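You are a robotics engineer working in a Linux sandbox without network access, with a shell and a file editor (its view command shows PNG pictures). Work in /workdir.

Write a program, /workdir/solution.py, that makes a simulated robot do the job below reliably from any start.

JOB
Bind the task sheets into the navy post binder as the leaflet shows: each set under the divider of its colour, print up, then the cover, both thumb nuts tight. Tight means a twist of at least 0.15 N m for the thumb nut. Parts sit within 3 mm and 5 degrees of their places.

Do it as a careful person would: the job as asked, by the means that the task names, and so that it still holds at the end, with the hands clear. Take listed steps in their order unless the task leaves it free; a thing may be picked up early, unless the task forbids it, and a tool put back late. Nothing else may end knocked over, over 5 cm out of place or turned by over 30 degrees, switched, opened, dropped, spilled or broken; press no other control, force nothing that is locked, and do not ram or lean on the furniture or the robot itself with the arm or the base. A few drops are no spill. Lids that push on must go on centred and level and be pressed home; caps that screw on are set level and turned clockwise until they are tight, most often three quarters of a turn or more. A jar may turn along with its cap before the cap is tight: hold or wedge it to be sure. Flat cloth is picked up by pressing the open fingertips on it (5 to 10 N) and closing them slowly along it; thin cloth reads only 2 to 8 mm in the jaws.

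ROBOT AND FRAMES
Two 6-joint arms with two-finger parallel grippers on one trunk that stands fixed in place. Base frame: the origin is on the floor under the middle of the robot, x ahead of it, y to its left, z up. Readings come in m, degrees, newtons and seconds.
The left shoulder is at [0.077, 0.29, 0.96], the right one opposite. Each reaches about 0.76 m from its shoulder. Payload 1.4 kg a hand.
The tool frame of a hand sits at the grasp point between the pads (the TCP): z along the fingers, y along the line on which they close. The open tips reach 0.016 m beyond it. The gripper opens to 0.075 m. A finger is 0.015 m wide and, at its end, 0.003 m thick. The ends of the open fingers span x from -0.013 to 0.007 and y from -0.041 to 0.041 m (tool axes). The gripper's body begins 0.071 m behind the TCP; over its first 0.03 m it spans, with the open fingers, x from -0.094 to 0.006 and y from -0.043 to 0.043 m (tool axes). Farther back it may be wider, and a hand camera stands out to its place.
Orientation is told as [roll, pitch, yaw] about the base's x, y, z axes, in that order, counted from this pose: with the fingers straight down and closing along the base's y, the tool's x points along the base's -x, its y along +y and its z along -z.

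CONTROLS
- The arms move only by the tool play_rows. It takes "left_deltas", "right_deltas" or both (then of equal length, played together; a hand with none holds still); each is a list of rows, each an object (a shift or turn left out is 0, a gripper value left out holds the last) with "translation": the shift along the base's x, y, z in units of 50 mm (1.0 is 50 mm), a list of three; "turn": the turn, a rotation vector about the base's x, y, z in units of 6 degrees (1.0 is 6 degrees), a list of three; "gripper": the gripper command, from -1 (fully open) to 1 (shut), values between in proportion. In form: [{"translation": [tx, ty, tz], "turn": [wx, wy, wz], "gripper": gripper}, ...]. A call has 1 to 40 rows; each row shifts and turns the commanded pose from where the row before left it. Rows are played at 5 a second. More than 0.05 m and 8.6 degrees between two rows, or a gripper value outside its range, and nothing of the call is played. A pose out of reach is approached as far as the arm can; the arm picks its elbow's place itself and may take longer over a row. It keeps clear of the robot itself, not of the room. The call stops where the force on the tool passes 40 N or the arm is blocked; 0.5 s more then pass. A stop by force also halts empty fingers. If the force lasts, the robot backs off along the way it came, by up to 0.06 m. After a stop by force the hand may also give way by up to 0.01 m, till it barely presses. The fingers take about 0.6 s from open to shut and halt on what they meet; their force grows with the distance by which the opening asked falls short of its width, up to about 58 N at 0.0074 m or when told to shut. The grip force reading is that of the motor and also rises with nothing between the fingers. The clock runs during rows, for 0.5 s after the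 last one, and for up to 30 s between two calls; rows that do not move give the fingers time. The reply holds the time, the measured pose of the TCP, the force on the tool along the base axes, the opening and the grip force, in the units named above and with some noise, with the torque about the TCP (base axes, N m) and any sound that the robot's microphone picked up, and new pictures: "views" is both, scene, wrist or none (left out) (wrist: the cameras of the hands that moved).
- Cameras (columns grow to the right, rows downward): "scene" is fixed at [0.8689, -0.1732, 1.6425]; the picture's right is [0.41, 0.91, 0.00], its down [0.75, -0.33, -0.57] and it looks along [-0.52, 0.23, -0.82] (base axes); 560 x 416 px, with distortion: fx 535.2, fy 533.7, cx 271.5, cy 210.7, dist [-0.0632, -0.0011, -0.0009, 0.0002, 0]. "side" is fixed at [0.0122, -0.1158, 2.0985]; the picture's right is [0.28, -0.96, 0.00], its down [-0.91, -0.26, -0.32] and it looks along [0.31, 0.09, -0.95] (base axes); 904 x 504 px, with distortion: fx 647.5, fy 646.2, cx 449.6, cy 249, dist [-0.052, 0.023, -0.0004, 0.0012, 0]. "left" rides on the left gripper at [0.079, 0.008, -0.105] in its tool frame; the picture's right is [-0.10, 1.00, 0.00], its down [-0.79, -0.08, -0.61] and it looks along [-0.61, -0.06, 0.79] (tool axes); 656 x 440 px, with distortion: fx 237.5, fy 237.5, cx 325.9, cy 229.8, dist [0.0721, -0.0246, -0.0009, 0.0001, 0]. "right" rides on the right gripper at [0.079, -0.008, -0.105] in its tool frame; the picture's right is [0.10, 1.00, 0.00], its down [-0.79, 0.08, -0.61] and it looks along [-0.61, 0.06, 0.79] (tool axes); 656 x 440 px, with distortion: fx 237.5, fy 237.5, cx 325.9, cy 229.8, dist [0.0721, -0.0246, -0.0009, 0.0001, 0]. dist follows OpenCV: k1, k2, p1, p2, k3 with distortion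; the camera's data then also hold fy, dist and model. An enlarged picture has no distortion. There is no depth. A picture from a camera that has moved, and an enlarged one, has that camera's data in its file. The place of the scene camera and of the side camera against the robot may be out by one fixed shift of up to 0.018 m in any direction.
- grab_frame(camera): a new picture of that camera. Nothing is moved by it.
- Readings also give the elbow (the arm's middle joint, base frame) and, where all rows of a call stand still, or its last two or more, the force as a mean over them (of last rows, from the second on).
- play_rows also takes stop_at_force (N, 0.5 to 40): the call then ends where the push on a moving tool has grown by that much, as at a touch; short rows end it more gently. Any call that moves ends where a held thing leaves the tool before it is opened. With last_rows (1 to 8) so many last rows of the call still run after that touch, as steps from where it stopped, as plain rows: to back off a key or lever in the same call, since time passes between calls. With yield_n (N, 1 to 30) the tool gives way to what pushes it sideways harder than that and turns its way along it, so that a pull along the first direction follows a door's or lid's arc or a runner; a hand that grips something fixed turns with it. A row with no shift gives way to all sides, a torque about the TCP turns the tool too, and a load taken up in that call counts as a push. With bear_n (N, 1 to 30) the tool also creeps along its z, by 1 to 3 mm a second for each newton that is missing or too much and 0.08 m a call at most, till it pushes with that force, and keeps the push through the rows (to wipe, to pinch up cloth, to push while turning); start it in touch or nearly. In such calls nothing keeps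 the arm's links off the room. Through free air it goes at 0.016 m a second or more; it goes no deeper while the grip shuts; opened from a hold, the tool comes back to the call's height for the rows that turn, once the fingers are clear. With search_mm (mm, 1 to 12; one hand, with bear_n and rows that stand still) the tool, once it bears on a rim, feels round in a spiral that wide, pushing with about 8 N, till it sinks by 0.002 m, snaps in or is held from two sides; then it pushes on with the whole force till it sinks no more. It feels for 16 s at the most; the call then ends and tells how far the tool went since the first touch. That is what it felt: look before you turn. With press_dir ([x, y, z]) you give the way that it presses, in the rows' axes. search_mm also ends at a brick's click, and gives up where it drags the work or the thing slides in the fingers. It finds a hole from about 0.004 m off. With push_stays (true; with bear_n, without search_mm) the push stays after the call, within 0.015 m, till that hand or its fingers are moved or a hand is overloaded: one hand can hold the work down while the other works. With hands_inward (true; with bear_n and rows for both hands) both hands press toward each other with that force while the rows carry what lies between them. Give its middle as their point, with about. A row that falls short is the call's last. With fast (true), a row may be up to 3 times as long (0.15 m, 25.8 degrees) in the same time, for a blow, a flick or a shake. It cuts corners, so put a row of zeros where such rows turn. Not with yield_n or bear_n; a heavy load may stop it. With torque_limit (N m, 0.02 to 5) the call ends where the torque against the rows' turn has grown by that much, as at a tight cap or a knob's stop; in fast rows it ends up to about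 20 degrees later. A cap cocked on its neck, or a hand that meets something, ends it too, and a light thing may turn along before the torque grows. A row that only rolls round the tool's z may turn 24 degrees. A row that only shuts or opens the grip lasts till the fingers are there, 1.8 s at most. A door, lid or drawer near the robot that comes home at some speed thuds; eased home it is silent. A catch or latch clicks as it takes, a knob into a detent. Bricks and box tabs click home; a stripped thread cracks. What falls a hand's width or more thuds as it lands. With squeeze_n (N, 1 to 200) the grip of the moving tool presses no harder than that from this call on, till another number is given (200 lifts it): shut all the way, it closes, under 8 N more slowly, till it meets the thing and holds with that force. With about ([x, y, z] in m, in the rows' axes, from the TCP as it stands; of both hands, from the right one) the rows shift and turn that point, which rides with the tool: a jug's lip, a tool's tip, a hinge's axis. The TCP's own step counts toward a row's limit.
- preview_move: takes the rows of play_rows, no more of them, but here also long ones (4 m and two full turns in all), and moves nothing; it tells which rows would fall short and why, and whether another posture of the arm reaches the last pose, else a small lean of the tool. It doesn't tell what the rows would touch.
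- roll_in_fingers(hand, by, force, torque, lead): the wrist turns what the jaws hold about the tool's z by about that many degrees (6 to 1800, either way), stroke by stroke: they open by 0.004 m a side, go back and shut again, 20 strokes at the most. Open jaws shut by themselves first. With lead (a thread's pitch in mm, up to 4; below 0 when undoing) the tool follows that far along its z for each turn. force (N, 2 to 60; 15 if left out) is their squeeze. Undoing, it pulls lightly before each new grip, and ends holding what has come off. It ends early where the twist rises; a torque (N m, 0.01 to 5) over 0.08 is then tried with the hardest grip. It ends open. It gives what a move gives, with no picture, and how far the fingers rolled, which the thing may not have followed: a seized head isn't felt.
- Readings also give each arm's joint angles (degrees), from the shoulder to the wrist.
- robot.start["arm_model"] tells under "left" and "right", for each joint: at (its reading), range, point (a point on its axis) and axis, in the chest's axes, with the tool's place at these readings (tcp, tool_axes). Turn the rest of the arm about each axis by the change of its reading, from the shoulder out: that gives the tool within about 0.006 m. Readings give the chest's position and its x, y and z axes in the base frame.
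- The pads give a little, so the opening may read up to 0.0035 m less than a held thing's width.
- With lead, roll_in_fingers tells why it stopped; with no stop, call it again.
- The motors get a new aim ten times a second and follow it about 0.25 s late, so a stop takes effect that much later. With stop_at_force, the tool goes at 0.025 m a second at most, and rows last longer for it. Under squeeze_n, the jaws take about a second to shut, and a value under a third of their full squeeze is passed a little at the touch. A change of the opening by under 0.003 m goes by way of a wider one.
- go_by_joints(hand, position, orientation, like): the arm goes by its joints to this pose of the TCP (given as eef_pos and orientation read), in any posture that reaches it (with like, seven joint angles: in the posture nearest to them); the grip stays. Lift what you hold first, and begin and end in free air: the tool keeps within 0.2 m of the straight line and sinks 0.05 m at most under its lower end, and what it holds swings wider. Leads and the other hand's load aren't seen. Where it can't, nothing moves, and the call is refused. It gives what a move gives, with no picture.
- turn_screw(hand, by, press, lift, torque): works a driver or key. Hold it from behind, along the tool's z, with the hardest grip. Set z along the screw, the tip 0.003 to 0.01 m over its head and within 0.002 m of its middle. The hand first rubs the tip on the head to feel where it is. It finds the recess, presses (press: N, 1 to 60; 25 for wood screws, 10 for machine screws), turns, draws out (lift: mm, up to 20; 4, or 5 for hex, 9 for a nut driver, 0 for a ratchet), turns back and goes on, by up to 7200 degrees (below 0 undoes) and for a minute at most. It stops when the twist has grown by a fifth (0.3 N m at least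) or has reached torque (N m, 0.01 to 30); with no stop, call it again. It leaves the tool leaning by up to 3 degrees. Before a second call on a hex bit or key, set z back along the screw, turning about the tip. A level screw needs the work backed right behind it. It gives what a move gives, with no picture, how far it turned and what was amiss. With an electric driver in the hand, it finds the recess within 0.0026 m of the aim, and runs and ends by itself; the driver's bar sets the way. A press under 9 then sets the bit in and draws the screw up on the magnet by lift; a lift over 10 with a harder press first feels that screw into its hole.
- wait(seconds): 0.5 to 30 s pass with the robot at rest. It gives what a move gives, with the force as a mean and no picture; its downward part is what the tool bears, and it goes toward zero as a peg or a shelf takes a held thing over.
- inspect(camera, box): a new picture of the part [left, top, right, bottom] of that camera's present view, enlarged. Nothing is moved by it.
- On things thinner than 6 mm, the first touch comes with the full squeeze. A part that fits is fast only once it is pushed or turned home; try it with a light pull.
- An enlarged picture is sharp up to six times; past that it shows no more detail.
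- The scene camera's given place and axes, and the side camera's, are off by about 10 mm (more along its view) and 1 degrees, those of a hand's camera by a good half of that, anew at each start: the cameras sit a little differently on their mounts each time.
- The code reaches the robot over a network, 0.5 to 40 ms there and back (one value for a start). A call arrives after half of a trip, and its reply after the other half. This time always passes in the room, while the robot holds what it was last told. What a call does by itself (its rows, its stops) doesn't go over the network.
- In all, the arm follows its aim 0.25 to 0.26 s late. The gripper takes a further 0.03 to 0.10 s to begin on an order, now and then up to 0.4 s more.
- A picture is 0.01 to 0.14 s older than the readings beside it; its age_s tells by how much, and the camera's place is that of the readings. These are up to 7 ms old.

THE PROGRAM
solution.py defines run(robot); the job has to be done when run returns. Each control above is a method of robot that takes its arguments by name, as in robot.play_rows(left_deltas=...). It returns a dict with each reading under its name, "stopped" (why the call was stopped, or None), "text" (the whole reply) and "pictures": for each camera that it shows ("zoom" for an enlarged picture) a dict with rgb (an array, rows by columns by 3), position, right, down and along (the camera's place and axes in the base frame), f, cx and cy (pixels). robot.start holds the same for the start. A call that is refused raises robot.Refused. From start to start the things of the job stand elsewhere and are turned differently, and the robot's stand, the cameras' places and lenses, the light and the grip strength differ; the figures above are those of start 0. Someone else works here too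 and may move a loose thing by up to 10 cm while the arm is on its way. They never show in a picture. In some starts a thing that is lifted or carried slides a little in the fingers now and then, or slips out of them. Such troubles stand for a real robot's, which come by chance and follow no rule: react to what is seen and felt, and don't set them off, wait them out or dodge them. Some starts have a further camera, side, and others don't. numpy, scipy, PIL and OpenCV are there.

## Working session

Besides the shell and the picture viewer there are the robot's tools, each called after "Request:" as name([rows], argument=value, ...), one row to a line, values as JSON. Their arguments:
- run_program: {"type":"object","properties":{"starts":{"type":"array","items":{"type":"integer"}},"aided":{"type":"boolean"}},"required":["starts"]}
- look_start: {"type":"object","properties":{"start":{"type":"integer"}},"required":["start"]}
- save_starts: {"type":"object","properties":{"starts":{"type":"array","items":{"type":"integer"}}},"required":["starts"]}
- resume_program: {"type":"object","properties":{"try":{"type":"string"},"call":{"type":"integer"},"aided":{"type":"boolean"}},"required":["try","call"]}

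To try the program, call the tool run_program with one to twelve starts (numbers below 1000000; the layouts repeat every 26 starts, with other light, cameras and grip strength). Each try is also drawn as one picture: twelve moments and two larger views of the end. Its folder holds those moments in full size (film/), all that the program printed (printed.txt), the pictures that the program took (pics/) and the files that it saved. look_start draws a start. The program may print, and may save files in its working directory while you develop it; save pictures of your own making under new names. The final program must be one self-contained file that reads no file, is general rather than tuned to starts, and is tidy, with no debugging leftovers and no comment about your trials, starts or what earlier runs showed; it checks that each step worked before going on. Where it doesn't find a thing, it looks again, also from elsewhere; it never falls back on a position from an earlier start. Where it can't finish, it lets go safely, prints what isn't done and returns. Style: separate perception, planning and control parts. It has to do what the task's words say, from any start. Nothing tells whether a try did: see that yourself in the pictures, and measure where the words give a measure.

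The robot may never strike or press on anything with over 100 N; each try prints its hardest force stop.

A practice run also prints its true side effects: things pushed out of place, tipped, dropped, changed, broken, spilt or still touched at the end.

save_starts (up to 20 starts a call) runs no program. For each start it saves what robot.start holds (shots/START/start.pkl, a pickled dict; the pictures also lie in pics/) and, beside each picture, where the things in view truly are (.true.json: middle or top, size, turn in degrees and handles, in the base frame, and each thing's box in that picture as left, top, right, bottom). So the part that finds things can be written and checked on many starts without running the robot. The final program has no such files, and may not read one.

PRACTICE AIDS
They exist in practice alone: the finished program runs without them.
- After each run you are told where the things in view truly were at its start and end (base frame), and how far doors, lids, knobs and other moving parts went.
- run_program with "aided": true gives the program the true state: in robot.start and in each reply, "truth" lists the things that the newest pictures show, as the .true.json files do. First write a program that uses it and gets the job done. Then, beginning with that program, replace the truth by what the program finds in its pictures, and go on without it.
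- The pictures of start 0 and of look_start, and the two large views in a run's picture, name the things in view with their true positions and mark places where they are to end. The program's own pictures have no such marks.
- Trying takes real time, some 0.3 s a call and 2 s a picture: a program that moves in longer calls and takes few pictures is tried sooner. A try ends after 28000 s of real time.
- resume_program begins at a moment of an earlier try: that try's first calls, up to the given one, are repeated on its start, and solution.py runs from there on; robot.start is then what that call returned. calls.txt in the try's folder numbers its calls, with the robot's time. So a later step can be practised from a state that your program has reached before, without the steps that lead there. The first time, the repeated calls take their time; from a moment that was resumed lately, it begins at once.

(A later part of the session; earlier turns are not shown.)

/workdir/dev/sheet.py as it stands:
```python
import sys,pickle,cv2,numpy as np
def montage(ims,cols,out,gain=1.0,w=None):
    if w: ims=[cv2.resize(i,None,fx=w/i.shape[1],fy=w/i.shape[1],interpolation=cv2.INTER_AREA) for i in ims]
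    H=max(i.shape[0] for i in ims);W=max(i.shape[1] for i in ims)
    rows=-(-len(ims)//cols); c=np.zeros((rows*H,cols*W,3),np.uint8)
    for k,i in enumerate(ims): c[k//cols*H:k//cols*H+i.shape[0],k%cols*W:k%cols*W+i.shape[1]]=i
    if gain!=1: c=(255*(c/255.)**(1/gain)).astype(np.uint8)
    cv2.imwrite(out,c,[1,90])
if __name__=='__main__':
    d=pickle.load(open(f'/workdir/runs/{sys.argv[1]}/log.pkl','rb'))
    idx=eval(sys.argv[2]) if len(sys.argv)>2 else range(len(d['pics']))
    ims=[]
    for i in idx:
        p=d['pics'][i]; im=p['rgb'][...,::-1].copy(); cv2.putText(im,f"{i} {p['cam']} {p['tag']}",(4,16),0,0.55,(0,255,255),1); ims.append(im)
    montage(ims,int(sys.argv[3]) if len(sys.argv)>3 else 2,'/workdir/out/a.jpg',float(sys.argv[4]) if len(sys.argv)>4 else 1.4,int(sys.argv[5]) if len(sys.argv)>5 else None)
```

View /workdir/out/a.jpg

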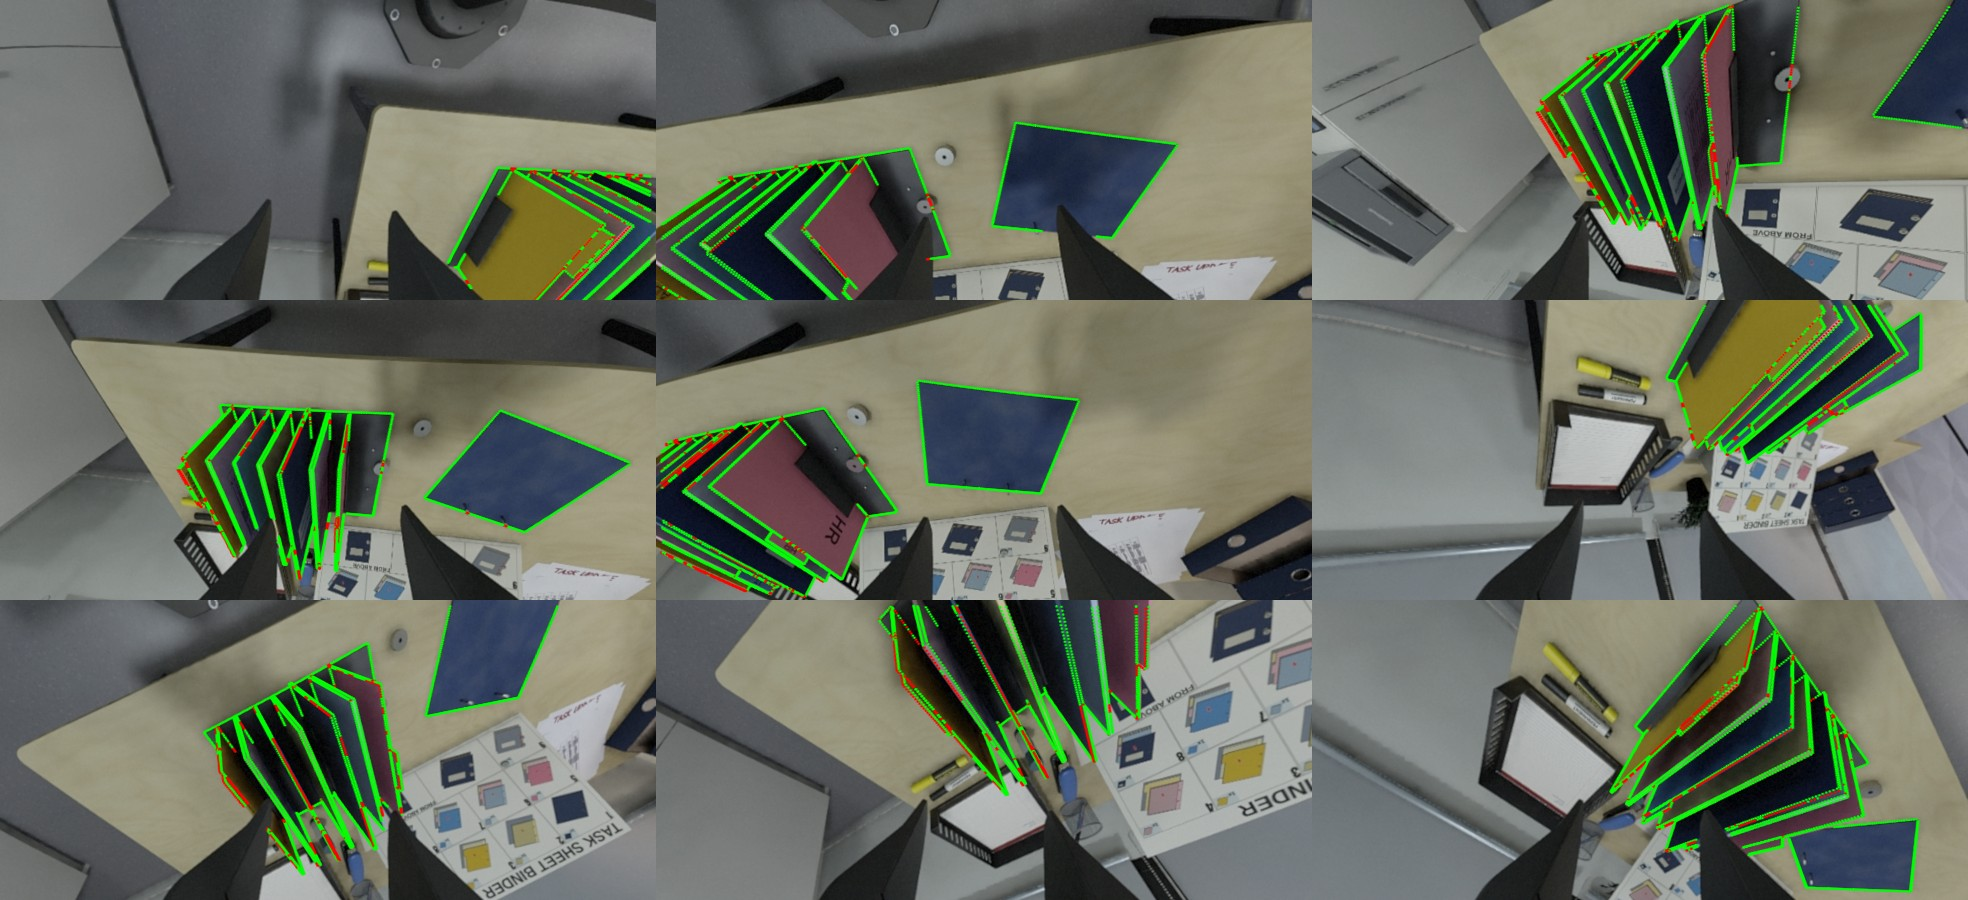

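```bash
cd /workdir; ls; ls dev dev/src runs; wc -l dev/src/*; cat dev/build.py; cat dev/src/00_head.py
```

```text
dev
out
pics
runs
shots
solution.py
start0
dev:
__pycache__
build.py
ctl0.py
dbg.py
kin0.py
lib0.py
mos.py
o1.py
sfm.py
sfm2.py
sheet.py
sol.py
src
summ.py
t.py

dev/src:
00_head.py
10_kin.py
20_est.py
30_vision.py

runs:
003_start2
004_start2
005_start2
006_start13
006_start2
006_start7
  165 dev/src/00_head.py
  128 dev/src/10_kin.py
  130 dev/src/20_est.py
  277 dev/src/30_vision.py
  700 total
import glob,sys
src=''.join(open(f).read() for f in sorted(glob.glob('/workdir/dev/src/[0-9]*.py')))
open('/workdir/dev/sol.py','w').write(src.rstrip()+'\n')
tail=''.join(open(f'/workdir/dev/{a}').read() for a in sys.argv[1:] if a!='final')
if len(sys.argv)>1: open('/workdir/solution.py','w').write(src.rstrip()+'\n'+('\n\n'+tail if tail else ''))
"""Binds the task sheets into the navy post binder.

The left hand turns the binder by one of its posts so that it faces the right arm, then holds
its camera over the posts. The right hand takes each sheet from the sorter, brings its holes
over the posts under that camera and lowers it. The left hand screws on the thumb nuts.

Parts: the work, geometry, kinematics, estimation, perception, planning, control, the job.
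Lengths are in metres, angles in radians, poses are 4 x 4 matrices.
"""
import itertools
from dataclasses import dataclass

import cv2
import numpy as np
from scipy.ndimage import gaussian_filter1d
from scipy.spatial.transform import Rotation

MM = 1e-3
DEG = np.pi / 180
HANDS = ("left", "right")


class Trouble(Exception):
    """A step did not work."""


# =============================================================================================
# The work
#
# A sheet's frame lies midway between its holes, in its middle plane: x to the fore edge, y to
# the top of the page, z out of the print. The binder's frame has the same axes and lies on the
# desk between the posts. The sorter's frame lies on the desk under its middle, x along the slots.
# =============================================================================================

DESK_Z = 0.75
PLATE = (np.array([-0.015, -0.110, 0.0]), np.array([0.155, 0.110, 0.003]))
POSTS = np.array([[0.0, -0.04, 0.0], [0.0, 0.04, 0.0]])
POST_RADIUS, POST_TOP = 0.0025, 0.034
HOLE_RADIUS = 0.00325
NUT_RADIUS, NUT_HEIGHT = 0.0125, 0.014
SORTER_BASE = (np.array([-0.105, -0.135, 0.0]), np.array([0.105, 0.135, 0.006]))
SORTER_WALLS = (np.array([-0.062, -0.122, 0.0]), np.array([0.062, 0.078, 0.052]))


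@dataclass(frozen=True)
class Sheet:
    name: str
    colour: str
    slot: float             # across the sorter
    thickness: float
    spine: float = -0.012   # x of the two long edges
    fore: float = 0.136
    half_length: float = 0.105
    tab: tuple = ()         # y from, y to

    @property
    def body(self):
        half = self.thickness / 2
        return (np.array([self.spine, -self.half_length, -half]),
                np.array([self.fore, self.half_length, half]))

    @property
    def boxes(self):
        if not self.tab:
            return [self.body]
        half = self.thickness / 2
        return [self.body, (np.array([self.fore, self.tab[0], -half]),
                            np.array([self.fore + 0.014, self.tab[1], half]))]

    @property
    def in_sorter(self):
        """Its pose in the sorter: spine down, print to the left."""
        axes = np.array([[0.0, 1.0, 0.0], [0.0, 0.0, 1.0], [1.0, 0.0, 0.0]])
        return frame(axes, [0.0, self.slot, SORTER_BASE[1][2] - self.spine])


# In the order of the leaflet, from the bottom up.
SHEETS = (
    Sheet("yellow task sheet set", "pale yellow", -0.0230, 0.004),
    Sheet("yellow divider", "yellow", -0.1150, 0.002, tab=(-0.10, -0.04)),
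    Sheet("pink task sheet set", "pale pink", -0.0850, 0.004),
    Sheet("pink divider", "pink", 0.0710, 0.002, tab=(-0.03, 0.03)),
    Sheet("blue task sheet set", "pale blue", 0.0390, 0.004),
    Sheet("blue divider", "blue", -0.0530, 0.002, tab=(0.04, 0.10)),
    Sheet("navy binder cover", "navy", 0.0080, 0.003, spine=-0.015, fore=0.155, half_length=0.110),
)


def stack_top(count):
    """Height over the desk of the binder with so many sheets in it."""
    return PLATE[1][2] + sum(sheet.thickness for sheet in SHEETS[:count])


def bound_pose(index):
    """Pose of a bound sheet in the binder's frame."""
    return shift(0, 0, stack_top(index) + SHEETS[index].thickness / 2)


# =============================================================================================
# Geometry
# =============================================================================================

def frame(axes=None, origin=(0.0, 0.0, 0.0)):
    pose = np.eye(4)
    if axes is not None:
        pose[:3, :3] = axes
    pose[:3, 3] = origin
    return pose


def shift(x, y, z):
    return frame(None, (x, y, z))


def turn(x, y, z):
    """The turn given by a rotation vector."""
    return frame(cv2.Rodrigues(np.array([x, y, z], float))[0])


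def on_desk(x, y, yaw):
    return shift(x, y, DESK_Z) @ turn(0, 0, yaw)


def inverse(pose):
    return frame(pose[:3, :3].T, -pose[:3, :3].T @ pose[:3, 3])


def to_pose(step):
    """A shift and a rotation vector, six numbers, as a pose."""
    return shift(*step[:3]) @ turn(*step[3:])


def to_step(pose):
    return np.r_[pose[:3, 3], Rotation.from_matrix(pose[:3, :3]).as_rotvec()]


def move(pose, points):
    return np.asarray(points) @ pose[:3, :3].T + pose[:3, 3]


def yaw_of(pose):
    return np.arctan2(pose[1, 0], pose[0, 0])


def wrap(angle):
    return (angle + np.pi) % (2 * np.pi) - np.pi


def unit(vectors):
    return vectors / np.maximum(np.linalg.norm(vectors, axis=-1, keepdims=True), 1e-12)


def corners(box):
    return np.array(list(itertools.product(*zip(*box))))


def grid(*axes):
    return np.stack(np.meshgrid(*axes, indexing="ij"), -1).reshape(-1, len(axes))


def spread(shift_sigma, turn_sigma):
    """Six standard deviations of a pose, each triple given whole or as one number."""
    return np.r_[np.broadcast_to(shift_sigma, 3), np.broadcast_to(turn_sigma, 3)]
```

```bash
cd /workdir; cat dev/src/10_kin.py dev/src/20_est.py
```

```text
# =============================================================================================
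# Kinematics
# =============================================================================================

FINGERS_DOWN = frame(np.diag([-1.0, 1.0, -1.0]))
MOVING_JOINTS = [0, 1, 3, 4, 5, 6]
FULL_OPENING = 0.075
TIP_Z = 0.016           # the fingertips, along the tool's z
ROLL_AXIS_X = -0.044    # the last joint's axis, along the tool's x
WRIST_Z = -0.185        # where the last two axes meet, along the tool's z
LINK_MASSES = np.array([1.4, 1.0, 0.45, 0.4, 0.7])
JOINT_GIVE = np.array([0.0, 0.055, 0.055, 0.6, 0.9, 0.0]) * DEG   # per N m


def read_pose(reply, hand):
    axes = Rotation.from_euler("xyz", reply[f"{hand}_orientation"], degrees=True).as_matrix()
    return frame(axes, reply[f"{hand}_eef_pos"]) @ FINGERS_DOWN


def read_joints(reply, hand):
    return np.array(reply[f"{hand}_joint angles"])[MOVING_JOINTS] * DEG


class Arm:
    """The chain of one arm, as robot.start describes it."""

    def __init__(self, start, hand):
        model = start["arm_model"][hand]
        chest = frame(Rotation.from_matrix(np.array(start["chest axes"]).T).as_matrix(), start["chest position"])
        self.zero = np.array(model["at"])[MOVING_JOINTS] * DEG
        self.limits = np.array(model["range"])[MOVING_JOINTS] * DEG
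        self.points = move(chest, np.array(model["point"])[MOVING_JOINTS])
        self.axes = unit(np.array(model["axis"])[MOVING_JOINTS]) @ chest[:3, :3].T
        self.tool = chest @ frame(Rotation.from_matrix(np.array(model["tool_axes"]).T).as_matrix(), model["tcp"])
        self.cross = np.array([np.cross(np.eye(3), axis) for axis in self.axes])

    def chain(self, joints):
        """Tool poses, joint points and joint axes for one set of joint angles or many."""
        angle = (np.asarray(joints) - self.zero)[..., None, None]
        steps = np.zeros(angle.shape[:-2] + (4, 4))
        turns = np.eye(3) + np.sin(angle) * self.cross + (1 - np.cos(angle)) * (self.cross @ self.cross)
        steps[..., :3, :3] = turns
        steps[..., :3, 3] = self.points - (turns @ self.points[..., None])[..., 0]
        steps[..., 3, 3] = 1
        for i in range(1, 6):
            steps[..., i, :, :] = steps[..., i - 1, :, :] @ steps[..., i, :, :]
        points = (steps[..., :3, :3] @ self.points[..., None])[..., 0] + steps[..., :3, 3]
        axes = (steps[..., :3, :3] @ self.axes[..., None])[..., 0]
        return steps[..., 5, :, :] @ self.tool, points, axes

    def forward(self, joints):
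        return self.chain(joints)[0]

    def sag(self, joints):
        """How far the arm's weight bends the joints beyond what the motors read."""
        tool, points, axes = self.chain(joints)
        centres = np.array([(points[1] + points[2]) / 2, (points[2] + points[3]) / 2, points[4], points[5],
                            move(tool, [ROLL_AXIS_X, 0, -0.11])])
        lever = centres[None] - points[:, None]
        torque = 9.81 * LINK_MASSES * (lever[..., 0] * axes[:, 1:2] - lever[..., 1] * axes[:, 0:1])
        return JOINT_GIVE * np.triu(torque, -1).sum(1)

    def slack(self, joints):
        """The least distance of a joint from its limits."""
        return np.minimum(joints - self.limits[:, 0], self.limits[:, 1] - joints).min(-1)

    def solve(self, pose, near=None):
        """Joint angles for a tool pose, elbow up, or None if it is too far. Limits are not checked."""
        joints = self._first_guess(pose) if near is None else np.array(near, float)
        for _ in range(25):
            tool, points, axes = self.chain(joints)
            twist = cv2.Rodrigues(pose[:3, :3] @ tool[:3, :3].T)[0].ravel()
            error = np.r_[pose[:3, 3] - tool[:3, 3], 0.2 * twist]
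            if np.linalg.norm(error) < 2e-5:
                return joints
            jacobian = np.vstack([np.cross(axes, tool[:3, 3] - points).T, 0.2 * axes.T])
            step = np.linalg.solve(jacobian.T @ jacobian + 1e-5 * np.eye(6), jacobian.T @ error)
            joints = joints + step * min(1.0, 0.4 / np.abs(step).max())
        return None

    def _first_guess(self, pose):
        """Face the wrist point, then set the three wrist joints one after the other."""
        def angle(a, b, axis):
            return np.arctan2(np.cross(a, b) @ axis, a @ b - (a @ axis) * (b @ axis))

        wrist = [ROLL_AXIS_X, 0, WRIST_Z]
        joints = np.r_[self.zero[0], np.array([50, 90, 0, 90, 0]) * DEG]
        joints[0] += angle(move(self.tool, wrist) - self.points[0], move(pose, wrist) - self.points[0], self.axes[0])
        for joint, column in ((3, 2), (4, 2), (5, 0)):
            tool, _, axes = self.chain(joints)
            joints[joint] += angle(tool[:3, column], pose[:3, column], axes[joint])
        return joints


def hand_balls(opening):
    """Balls (x, y, z, radius) that cover the gripper, in the tool's frame; the camera is apart."""
    balls = [(ROLL_AXIS_X, 0, z, 0.031) for z in (-0.115, -0.14, -0.165, -0.19)]
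    balls += [(x, y, -0.086, 0.015) for x in (-0.082, -0.057, -0.032, -0.007) for y in (-0.031, 0, 0.031)]
    for side in (-1, 1):
        for z, thickness, width in ((0.013, 0.004, 0.010), (0.005, 0.006, 0.016), (-0.005, 0.010, 0.022),
                                    (-0.017, 0.015, 0.028), (-0.032, 0.021, 0.038), (-0.048, 0.028, 0.055),
                                    (-0.062, 0.032, 0.085)):
            radius = thickness / 2
            for x in np.linspace(0.005 - radius, min(0.005 - radius, 0.005 - width + radius), 3):
                balls.append((x, side * (opening / 2 + radius), z, radius))
    return np.array(balls)


CAMERA_BALLS = np.array([(0.086, 0, -0.114, 0.022), (0.05, 0, -0.125, 0.012), (0.015, 0, -0.135, 0.012)])


def arm_balls(arm, joints, opening, load=None, camera=True):
    """Centres and radii of balls that cover an arm, and a load given in its tool's frame."""
    tool, points, axes = arm.chain(joints)
    local = np.vstack([hand_balls(opening)] + [CAMERA_BALLS] * camera + ([] if load is None else [load]))
    centres = local[:, :3] @ np.swapaxes(tool[..., :3, :3], -1, -2) + tool[..., None, :3, 3]
    shoulder, elbow, wrist, motor = (points[..., i, :] for i in (1, 2, 3, 4))
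    along = unit(wrist - elbow)
    bend = elbow + 0.06 * np.cross(along, axes[..., 2, :])
    links = [(shoulder + (elbow - shoulder) * s, 0.04) for s in (0.25, 0.45, 0.65, 0.85)]
    links += [(elbow, 0.05), (bend, 0.045), (wrist, 0.042), ((wrist + motor) / 2, 0.035)]
    links += [(bend + (wrist - bend) * s, 0.034) for s in (0.2, 0.36, 0.52, 0.68, 0.84)]
    joint = tool[..., :3, :3] @ np.array([ROLL_AXIS_X, 0, WRIST_Z]) + tool[..., :3, 3]
    links += [(joint + unit(motor - joint) * 0.055, 0.042)]
    return (np.concatenate([np.stack([c for c, _ in links], -2), centres], -2),
            np.r_[[r for _, r in links], local[:, 3]])


# =============================================================================================
# Estimation
# =============================================================================================

ON_DESK = spread((0.0, 0.0, 0.2 * MM), (0.1 * DEG, 0.1 * DEG, 0.0))
JOINT_OFFSET = np.array([1.3, 1.0, 1.2, 2.2, 2.2, 2.2]) * DEG
JOINT_PLAY = np.array([0.2, 0.2, 0.25, 0.4, 0.4, 0.4]) * DEG


def lying(shift_sigma, yaw_sigma):
    """Standard deviations of the pose of a thing that lies on the desk."""
    return ON_DESK + spread((shift_sigma, shift_sigma, 0), (0, 0, yaw_sigma))


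class Belief:
    """Where the hands, their cameras and the things truly are: one Kalman filter.

    Each arm has fixed joint offsets and a play that changes as it moves. Cameras and things are
    frames that hang on a hand, on another thing or on the base, each with six unknowns.
    """

    def __init__(self, start):
        self.arms = {hand: Arm(start, hand) for hand in HANDS}
        self.joints, self.sag, self.opening, self.blocks, self.frames = {}, {}, {}, {}, {}
        self.state, self.covariance = np.zeros(0), np.zeros((0, 0))
        for hand in HANDS:
            self._reset(f"{hand} offset", JOINT_OFFSET)
            self._reset(f"{hand} play", JOINT_PLAY)
            seen = start["pictures"][hand]
            axes = Rotation.from_matrix(np.c_[seen["right"], seen["down"], seen["along"]]).as_matrix()
            mount = inverse(read_pose(start, hand)) @ frame(axes, seen["position"])
            self.place(f"{hand} camera", mount, spread(4.5 * MM, 0.6 * DEG), hand)
        self.take_readings(start)

    def _reset(self, name, sigmas):
        if name not in self.blocks:
            self.blocks[name] = slice(len(self.state), len(self.state) + 6)
            self.state, self.covariance = np.pad(self.state, (0, 6)), np.pad(self.covariance, (0, 6))
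        block = self.blocks[name]
        self.state[block] = self.covariance[block, :] = self.covariance[:, block] = 0
        self.loosen(name, sigmas)

    def loosen(self, name, sigmas):
        block = self.blocks[name]
        self.covariance[block, block] += np.diag(np.square(sigmas))

    def place(self, name, pose, sigmas, parent=None):
        """Start a frame afresh, at a pose relative to its parent."""
        self._reset(name, sigmas)
        self.frames[name] = parent, pose

    def take_readings(self, reply):
        for hand, arm in self.arms.items():
            self.opening[hand] = reply[f"{hand}_opening"]
            joints = arm.solve(read_pose(reply, hand), read_joints(reply, hand))
            joints = read_joints(reply, hand) if joints is None else joints
            travel = np.abs(joints - self.joints.get(hand, joints + np.pi)).max()
            if travel < 0.15 * DEG and hand in self.joints and np.array_equal(read_joints(reply, hand), self.sag[hand][1]):
                continue
            self.joints[hand], self.sag[hand] = joints, (arm.sag(joints), read_joints(reply, hand))
            kept = np.exp(-0.03 - travel / (25 * DEG))
            block = self.blocks[f"{hand} play"]
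            self.state[block] *= kept
            self.covariance[block, :] *= kept
            self.covariance[:, block] *= kept
            self.loosen(f"{hand} play", JOINT_PLAY * np.sqrt(1 - kept ** 2))

    def true_joints(self, hand, state=None):
        state = self.state if state is None else state
        return (self.joints[hand] + self.sag[hand][0]
                + state[self.blocks[f"{hand} offset"]] + state[self.blocks[f"{hand} play"]])

    def motor_joints(self, hand, true_joints):
        """What the motors have to read for the joints to truly stand so."""
        error = self.state[self.blocks[f"{hand} offset"]] + self.state[self.blocks[f"{hand} play"]]
        return true_joints - error - self.arms[hand].sag(true_joints - error)

    def pose(self, name, within=None, state=None):
        """The pose of a hand's tool, a camera or a thing, in the base frame or within another."""
        state = self.state if state is None else state
        if name in self.arms:
            pose = self.arms[name].forward(self.true_joints(name, state))
        else:
            parent, pose = self.frames[name]
            pose = pose @ to_pose(state[self.blocks[name]])
            if parent:
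                pose = self.pose(parent, None, state) @ pose
        return inverse(self.pose(within, None, state)) @ pose if within else pose

    def _lineage(self, name):
        if name in self.arms:
            return {f"{name} offset", f"{name} play"}
        return {name} | self._lineage(self.frames[name][0]) if name else set()

    def _jacobian(self, name, within, state):
        back = inverse(self.pose(name, within, state))
        jacobian = np.zeros((6, len(state)))
        for block in self._lineage(name) ^ self._lineage(within):
            for i in range(self.blocks[block].start, self.blocks[block].stop):
                nudged = state.copy()
                nudged[i] += 1e-5
                change = back @ self.pose(name, within, nudged)
                jacobian[:, i] = np.r_[change[:3, 3], change[2, 1], change[0, 2], change[1, 0]] / 1e-5
        return jacobian

    def doubt(self, name, within=None):
        """Covariance of pose(name, within), in the axes of the named frame."""
        jacobian = self._jacobian(name, within, self.state)
        return jacobian @ self.covariance @ jacobian.T

    def observe(self, name, within, pose, information):
        """Take in a measured relative pose, with its information matrix."""
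        floor = np.diag(spread(0.1 * MM, 0.04 * DEG) ** 2)
        information = information @ np.linalg.inv(np.eye(6) + floor @ information)
        values, vectors = np.linalg.eigh((information + information.T) / 2)
        root = np.sqrt(np.maximum(values, 0))[:, None] * vectors.T
        state = self.state
        for _ in range(3):
            jacobian = root @ self._jacobian(name, within, state)
            miss = root @ to_step(inverse(self.pose(name, within, state)) @ pose) + jacobian @ (state - self.state)
            gain = self.covariance @ jacobian.T @ np.linalg.inv(jacobian @ self.covariance @ jacobian.T + np.eye(6))
            state = self.state + gain @ miss
        self.state = state
        self.covariance -= gain @ jacobian @ self.covariance
        self.covariance = (self.covariance + self.covariance.T) / 2

    def balls(self, hand, camera=True):
        return arm_balls(self.arms[hand], self.true_joints(hand), self.opening[hand], camera=camera)
```

```bash
cd /workdir; cat dev/src/30_vision.py; cat dev/dbg.py dev/t.py
```

```text
# =============================================================================================
# Perception
# =============================================================================================

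# Tints as (log red/green, log blue/green) against the desk's wood, with their tolerance.
TINTS = {
    "wood": (0.0, 0.0, 0.11),
    "grey": (-0.08, 0.33, 0.13),
    "navy": (-0.38, 0.80, 0.25),
    "blue": (-0.60, 0.60, 0.25),
    "pale blue": (-0.20, 0.48, 0.17),
    "pink": (0.62, 0.52, 0.25),
    "pale pink": (0.20, 0.42, 0.17),
    "yellow": (0.12, -0.75, 0.35),
    "pale yellow": (-0.03, -0.10, 0.17),
}


class Picture:
    """A hand camera's picture. Points are given in the camera's frame."""

    def __init__(self, data, wood=(0.0, 0.0)):
        self.focal = np.array([data["f"], data.get("fy", data["f"])])
        self.centre = np.array([data["cx"], data["cy"]])
        self.distortion = np.array(data.get("dist", np.zeros(5)), float)
        self.size = np.array(data["rgb"].shape[1::-1])
        self.rgb = data["rgb"].astype(np.float32)
        self.wood = np.array(wood, np.float32)

    def project(self, points):
        flat = points[..., :2] / np.maximum(points[..., 2:], 1e-3)
        if self.distortion.any():
            k1, k2, p1, p2, _ = self.distortion
            x, y = flat[..., 0], flat[..., 1]
            r2 = np.minimum(x * x + y * y, 3.2)
            scale = 1 + k1 * r2 + k2 * r2 * r2
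            flat = np.stack([x * scale + 2 * p1 * x * y + p2 * (r2 + 2 * x * x),
                             y * scale + p1 * (r2 + 2 * y * y) + 2 * p2 * x * y], -1)
        return flat * self.focal + self.centre

    def contains(self, pixels, border=3):
        return ((pixels >= border) & (pixels <= self.size - 1 - border)).all(-1)

    def colours(self, pixels):
        flat = pixels.reshape(-1, 2).astype(np.float32)
        padded = np.pad(flat, ((0, -len(flat) % 1024), (0, 0))).reshape(-1, 1024, 2)
        values = cv2.remap(self.rgb, padded, None, cv2.INTER_LINEAR, borderMode=cv2.BORDER_REPLICATE)
        return values.reshape(-1, 3)[:len(flat)].reshape(pixels.shape[:-1] + (3,))

    def tint(self, colours):
        logs = np.log(colours + 6)
        return logs[..., ::2] - logs[..., 1:2] - self.wood

    def likeness(self, colours, tint):
        """From 0 to 1: how well colours match a tint (two numbers and a tolerance)."""
        tint = np.asarray(tint, np.float32)
        return np.exp(-0.5 * np.square(self.tint(colours) - tint[..., :2]).sum(-1) / tint[..., 2] ** 2)


class Edges:
    """Points on a thing's visible edges, with what is needed to find them in a picture."""

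    def __init__(self):
        self.runs = []

    def add(self, points, tangents, outward, colour=None, weight=1.0):
        """One edge. With a colour, that colour is expected inside of it and not outside."""
        count = len(points)
        tint = TINTS[colour] if colour else (0, 0, 1e3)
        self.runs.append([points] + [np.broadcast_to(v, (count, 3)) for v in (tangents, outward, tint)]
                         + [np.full(count, weight), np.full(count, len(self.runs))])
        return self

    def add_line(self, start, end, outward, colour=None, weight=1.0, spacing=2.5 * MM):
        count = int(np.linalg.norm(end - start) / spacing)
        if count >= 2:
            self.add(start + np.outer((np.arange(count) + 0.5) / count, end - start), unit(end - start),
                     outward, colour, weight)

    def add_box(self, box, eye, colour, pose=np.eye(4), creases=0.5):
        low, high = box
        local_eye = move(inverse(pose), eye)
        for axis in range(3):
            a, b = (axis + 1) % 3, (axis + 2) % 3
            for side_a, side_b in itertools.product((0, 1), repeat=2):
                start = low.copy()
                start[a], start[b] = box[side_a][a], box[side_b][b]
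                end = start.copy()
                end[axis] = high[axis]
                normals = np.eye(3)[[a, b]] * np.array([[2 * side_a - 1], [2 * side_b - 1]])
                facing = normals @ (local_eye - start) > 0
                outward = pose[:3, :3] @ normals.sum(0)
                if facing.sum() == 1:
                    self.add_line(move(pose, start), move(pose, end), outward, colour)
                elif facing.all() and creases:
                    self.add_line(move(pose, start), move(pose, end), outward, None, creases)
        return self

    def add_circle(self, centre, radius, colour=None, hole=False, weight=1.0, count=32, keep=None):
        angles = np.arange(count) * 2 * np.pi / count
        radial = np.c_[np.cos(angles), np.sin(angles), np.zeros(count)]
        radial = radial if keep is None else radial[keep(radial)]
        return self.add(centre + radius * radial, np.cross([0, 0, 1], radial), -radial if hole else radial,
                        colour, weight)

    def arrays(self):
        return [np.concatenate(column) for column in zip(*self.runs)]


@dataclass
class Screen:
    """What may hide things from a camera, in the camera's frame."""
    boxes: list      # (pose, (low, high))
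    centres: np.ndarray
    radii: np.ndarray

    def hides(self, points, own_boxes=()):
        hidden = np.zeros(len(points), bool)
        for pose, (low, high) in list(self.boxes) + list(own_boxes):
            back = inverse(pose)
            eye = back[:3, 3]
            way = move(back, points) - eye
            way = np.where(np.abs(way) < 1e-9, 1e-9, way)
            first, last = (low - eye) / way, (high - eye) / way
            enter, leave = np.minimum(first, last).max(1), np.maximum(first, last).min(1)
            hidden |= (enter < leave) & (enter < 1) & (leave > 0)
        if len(self.radii):
            ranges = np.linalg.norm(points, axis=1)
            along = np.clip((points / ranges[:, None]) @ self.centres.T, 0, ranges[:, None])
            hidden |= (np.square(self.centres).sum(1) - along ** 2 < self.radii ** 2).any(1)
        return hidden


class Probe:
    """The colours across each visible edge point of a thing at a guessed pose, in one picture."""

    def __init__(self, picture, shape, pose, screen, reach):
        edges, boxes = shape(inverse(pose)[:3, 3])
        points, tangents, outward, tints, weights, runs = edges.arrays()
        seen = move(pose, points)
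        across = unit(np.cross(seen, tangents @ pose[:3, :3].T))
        across *= np.sign((across * (outward @ pose[:3, :3].T)).sum(1))[:, None]
        pixels = picture.project(seen)
        keep = (seen[:, 2] > 0.02) & picture.contains(pixels, 5)
        beside = seen + 0.4 * MM * across - 0.6 * MM * unit(seen)
        keep[keep] = ~screen.hides(beside[keep], [(pose @ at, box) for at, box in boxes])
        points, pixels, self.runs = points[keep], pixels[keep], runs[keep]
        self.points, self.pixels, self.weights = points, pixels, weights[keep]
        self.count = len(points)
        if not self.count:
            return
        along = unit(picture.project(move(pose, points + 1e-4 * tangents[keep])) - pixels)
        normals = along[:, ::-1] * [1, -1]
        normals *= np.sign((normals * (picture.project((seen + 1e-4 * across)[keep]) - pixels)).sum(1))[:, None]
        self.normals = normals
        self.jacobian = np.stack([((picture.project(move(pose @ to_pose(step), points)) - pixels) * normals).sum(1)
                                  for step in 1e-5 * np.eye(6)], 1) / 1e-5
        self.reach = reach
        offsets = np.arange(-reach - 3, reach + 4)
        line = pixels[:, None] + offsets[:, None] * normals[:, None]
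        colours = np.mean([picture.colours(line + s * along[:, None]) for s in (-1.2, 0, 1.2)], 0)
        slope = gaussian_filter1d(colours, 0.9, axis=1, order=1)
        self.slope = np.linalg.norm(slope, axis=2)[:, 3:-3]
        contrast = np.linalg.norm(slope / (gaussian_filter1d(colours, 2.0, axis=1) + 25), axis=2)[:, 3:-3]
        like = picture.likeness(gaussian_filter1d(colours, 0.7, axis=1), tints[keep][:, None])
        fitting = np.where(tints[keep][:, 2:] > 1, 0.6,
                           0.2 + 0.4 * like[:, 1:-5] + 0.4 * np.clip(2 * (like[:, 1:-5] - like[:, 5:-1]), -0.4, 1))
        peak = self.slope >= np.maximum(np.roll(self.slope, 1, 1), np.roll(self.slope, -1, 1))
        peak &= picture.contains(line[:, 3:-3], 1)
        peak[:, [0, -1]] = False
        self.peaks = peak * fitting * contrast ** 2 / (contrast ** 2 + 0.06 ** 2)

    def nearest(self, expected, window):
        """For each point the best edge near the expected offset: its offset and its strength."""
        offsets = np.arange(-self.reach, self.reach + 1)
        best = (self.peaks * np.exp(-0.5 * ((offsets - expected[:, None]) / window) ** 2)).argmax(1)
        best, rows = np.clip(best, 1, 2 * self.reach - 1), np.arange(self.count)
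        before, at, after = (self.slope[rows, best + i] for i in (-1, 0, 1))
        fraction = np.clip(0.5 * (after - before) / np.maximum(2 * at - before - after, 1e-6), -0.5, 0.5)
        return offsets[best] + fraction, self.peaks[rows, best]


@dataclass
class Fit:
    pose: np.ndarray
    information: np.ndarray
    share: float     # of the edge points in view that lie on an edge in the picture
    count: int


def search_edges(probes, covariance, rng):
    """The pose step that puts the most edge points on edges: an annealed random search."""
    root = np.linalg.cholesky(covariance + 1e-14 * np.eye(6))
    chosen = [rng.permutation(probe.count)[:500 // len(probes)] for probe in probes]
    slopes = np.vstack([probe.jacobian[rows] for probe, rows in zip(probes, chosen)]) @ root
    peaks = np.vstack([probe.peaks[rows] * probe.weights[rows, None] for probe, rows in zip(probes, chosen)])
    reach, rows = probes[0].reach, np.arange(len(peaks))
    typical = np.sqrt(np.square(slopes).sum(1).mean())
    swarm, blur = rng.normal(size=(2500, 6)), max(1.0, typical / 2.5)
    for _ in range(9):
        offsets = np.arange(-reach, reach + 1)
        bell = np.exp(-0.5 * ((offsets[:, None] - offsets) / blur) ** 2)
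        field = np.pad((peaks[:, :, None] * bell).max(1), ((0, 0), (1, 1)))
        at = np.clip(np.rint(swarm @ slopes.T).astype(int) + reach + 1, 0, 2 * reach + 2)
        score = field[rows, at].mean(1) - 0.0015 * np.square(swarm).sum(1)
        elite = swarm[np.argsort(-score)[:60]]
        pairs = rng.integers(0, len(elite), (3, 900))
        swarm = np.vstack([elite, elite[pairs[0] // 2] + 0.55 * (elite[pairs[1]] - elite[pairs[2]])])
        blur = max(0.9, blur * 0.75)
    return root @ elite[0]


def fit_shape(pictures, shape, guess, covariance, screen):
    """The pose of a shape in a camera's frame, from pictures taken at one place."""
    rng = np.random.default_rng(0)
    pose, prior = guess, np.linalg.inv(covariance + 1e-14 * np.eye(6))

    def probe_all(reach):
        return [p for p in (Probe(picture, shape, pose, screen, reach) for picture in pictures) if p.count >= 6]

    for scale in (1.0, 0.15):
        probes = probe_all(4)
        if not probes:
            return Fit(guess, np.zeros((6, 6)), 0.0, 0)
        widest = max(np.sqrt(np.percentile(((p.jacobian @ covariance) * p.jacobian).sum(1), 85)) for p in probes)
        if scale * widest > 0.7:
            probes = probe_all(int(np.clip(2.5 * scale * widest + 3, 5, 60)))
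            pose = pose @ to_pose(search_edges(probes, covariance * scale ** 2, rng))
    for window in (2.0, 1.2):
        probes = probe_all(6)
        if not probes:
            return Fit(guess, np.zeros((6, 6)), 0.0, 0)
        jacobian, step = np.vstack([p.jacobian for p in probes]), np.zeros(6)
        weights = np.concatenate([p.weights * np.minimum(1, 14 / np.bincount(p.runs)[p.runs]) for p in probes])
        for _ in range(5):
            found, strength = map(np.concatenate, zip(*(p.nearest(p.jacobian @ step, window) for p in probes)))
            miss = found - jacobian @ step
            trust = weights * np.minimum(1, strength / 0.3) / (1 + (miss / (0.5 * window)) ** 2) ** 2 / 0.45 ** 2
            information = jacobian.T @ (jacobian * trust[:, None])
            step = np.linalg.solve(information + prior,
                                   jacobian.T @ (trust * found) - prior @ to_step(inverse(guess) @ pose))
        pose = pose @ to_pose(step)
    hit = (np.abs(found - jacobian @ step) < 1.2) & (strength > 0.06)
    return Fit(pose, information, np.average(hit, weights=np.concatenate([p.weights for p in probes])), len(hit))


def binder_shape(count):
    """The binder with so many sheets in it: the plate's outline and the tips of the posts."""
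    def shape(eye):
        edges = Edges().add_box(PLATE, eye, "navy", creases=0)
        boxes = [(bound_pose(i), box) for i in range(count) for box in SHEETS[i].boxes]
        return edges, boxes
    return shape


def sheet_shape(sheet):
    def shape(eye):
        edges = Edges()
        for box in sheet.boxes:
            edges.add_box(box, eye, sheet.colour)
        for post in POSTS:
            edges.add_circle(post + [0, 0, np.sign(eye[2]) * sheet.thickness / 2], HOLE_RADIUS, hole=True)
        return edges, [(np.eye(4), box) for box in sheet.boxes]
    return shape


def sorter_shape(sheets):
    def shape(eye):
        edges = Edges().add_box(SORTER_BASE, eye, "grey", creases=0)
        boxes = [(sheet.in_sorter, box) for sheet in sheets for box in sheet.boxes]
        for sheet in sheets:
            for box in sheet.boxes:
                edges.add_box(box, eye, sheet.colour, sheet.in_sorter)
        return edges, boxes + [(np.eye(4), SORTER_WALLS), (np.eye(4), SORTER_BASE)]
    return shape


import sys; sys.path.insert(0,'/workdir/dev')
import numpy as np, cv2, pickle, json, glob
import sol
from sol import *
from sheet import montage
np.set_printoptions(linewidth=200,suppress=True,precision=2)
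def fmt(T): s=to_step(T); return np.r_[s[:3]*1e3,s[3:]/DEG].round(2)
def overlay(pic,shape,pose,screen,scale=1,gain=1.4,im=None):
    if im is None:
        im=(255*(pic.rgb[...,::-1]/255.)**(1/gain)).astype(np.uint8); im=cv2.resize(im,None,fx=scale,fy=scale,interpolation=cv2.INTER_CUBIC)
    p=Probe(pic,shape,pose,screen,6)
    if p.count:
        f,s=p.nearest(np.zeros(p.count),1.2)
        for u,ff,ss in zip(p.pixels,f,s):
            c=(0,255,0) if abs(ff)<1.2 and ss>0.06 else (0,0,255)
            cv2.circle(im,tuple(((u+0.5)*scale*16-8).astype(int)),10,c,-1,cv2.LINE_AA,4)
    return im
def true_binder(t):
    a=t['yaw']*DEG; c=(PLATE[0]+PLATE[1])/2
    return on_desk(t['centre'][0],t['centre'][1],a)@shift(-c[0],0,0)
def true_sorter(t): return on_desk(t['centre'][0],t['centre'][1],(t['yaw']+90)*DEG)
def truth_of(s):
    th={}
    for f in glob.glob(f'/workdir/shots/{s}/pics/*.true.json'):
        for t in json.load(open(f))['things']: th[(t['name'],tuple(t['centre']))]=t
    return list(th.values())
def named(L,n): return [t for t in L if t['name']==n]
def screen_of(B,hand,boxes=()):
    back=inverse(B.pose(hand+' camera')); C=[];R=[]
    for h in HANDS:
        c,r=B.balls(h,camera=h!=hand); C.append(move(back,c)); R.append(r+0.003)
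    return Screen([(back@p,b) for p,b in boxes],np.vstack(C),np.concatenate(R))
from dbg import *
import time
s=int(sys.argv[1]); d=pickle.load(open(f'/workdir/runs/006_start{s}/log.pkl','rb')); tr=truth_of(s)
B=Belief(d['start']); tb=true_binder(named(tr,'navy post binder')[0]); ts=true_sorter(named(tr,'desk sorter')[0])
B.place('binder',tb,lying(0.0005,0.4*DEG)); B.place('sorter',ts,lying(0.0005,0.4*DEG))
ims=[]
for i,p in enumerate(d['pics']):
    h=p['cam']
    if h not in HANDS or p['tag'][0]=='g': continue
    B.take_readings(p['r']); pic=Picture(p,(0.08,-0.33)); im=None
    for name,shape,bx in (('binder',binder_shape(0),[(B.pose('sorter')@sh.in_sorter,sh.body) for sh in SHEETS]),('sorter',sorter_shape(SHEETS),[])):
        sc=screen_of(B,h,bx); g=B.pose(name,h+' camera'); t0=time.time()
        f=fit_shape([pic],shape,g,B.doubt(name,h+' camera')*2,sc)
        tool0=B.pose(h)
        if f.share>0.55 and f.count>100: B.observe(name,h+' camera',f.pose,f.information)
        if f.count: print(i,h,name[:3],f.count,round(f.share,2),fmt(inverse(tool0)@B.pose(h)).round(1),'%.1fs'%(time.time()-t0))
        im=overlay(pic,shape,f.pose,sc,im=im)
    ims.append(im)
for k,b in B.blocks.items(): print(k,B.state[b]/DEG if 'off' in k or 'play' in k else np.r_[B.state[b][:3]*1e3,B.state[b][3:]/DEG])
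montage([ims[i][:300] for i in (0,1,5,8,11,18,21,24,27)],3,'/workdir/out/a.jpg')
```

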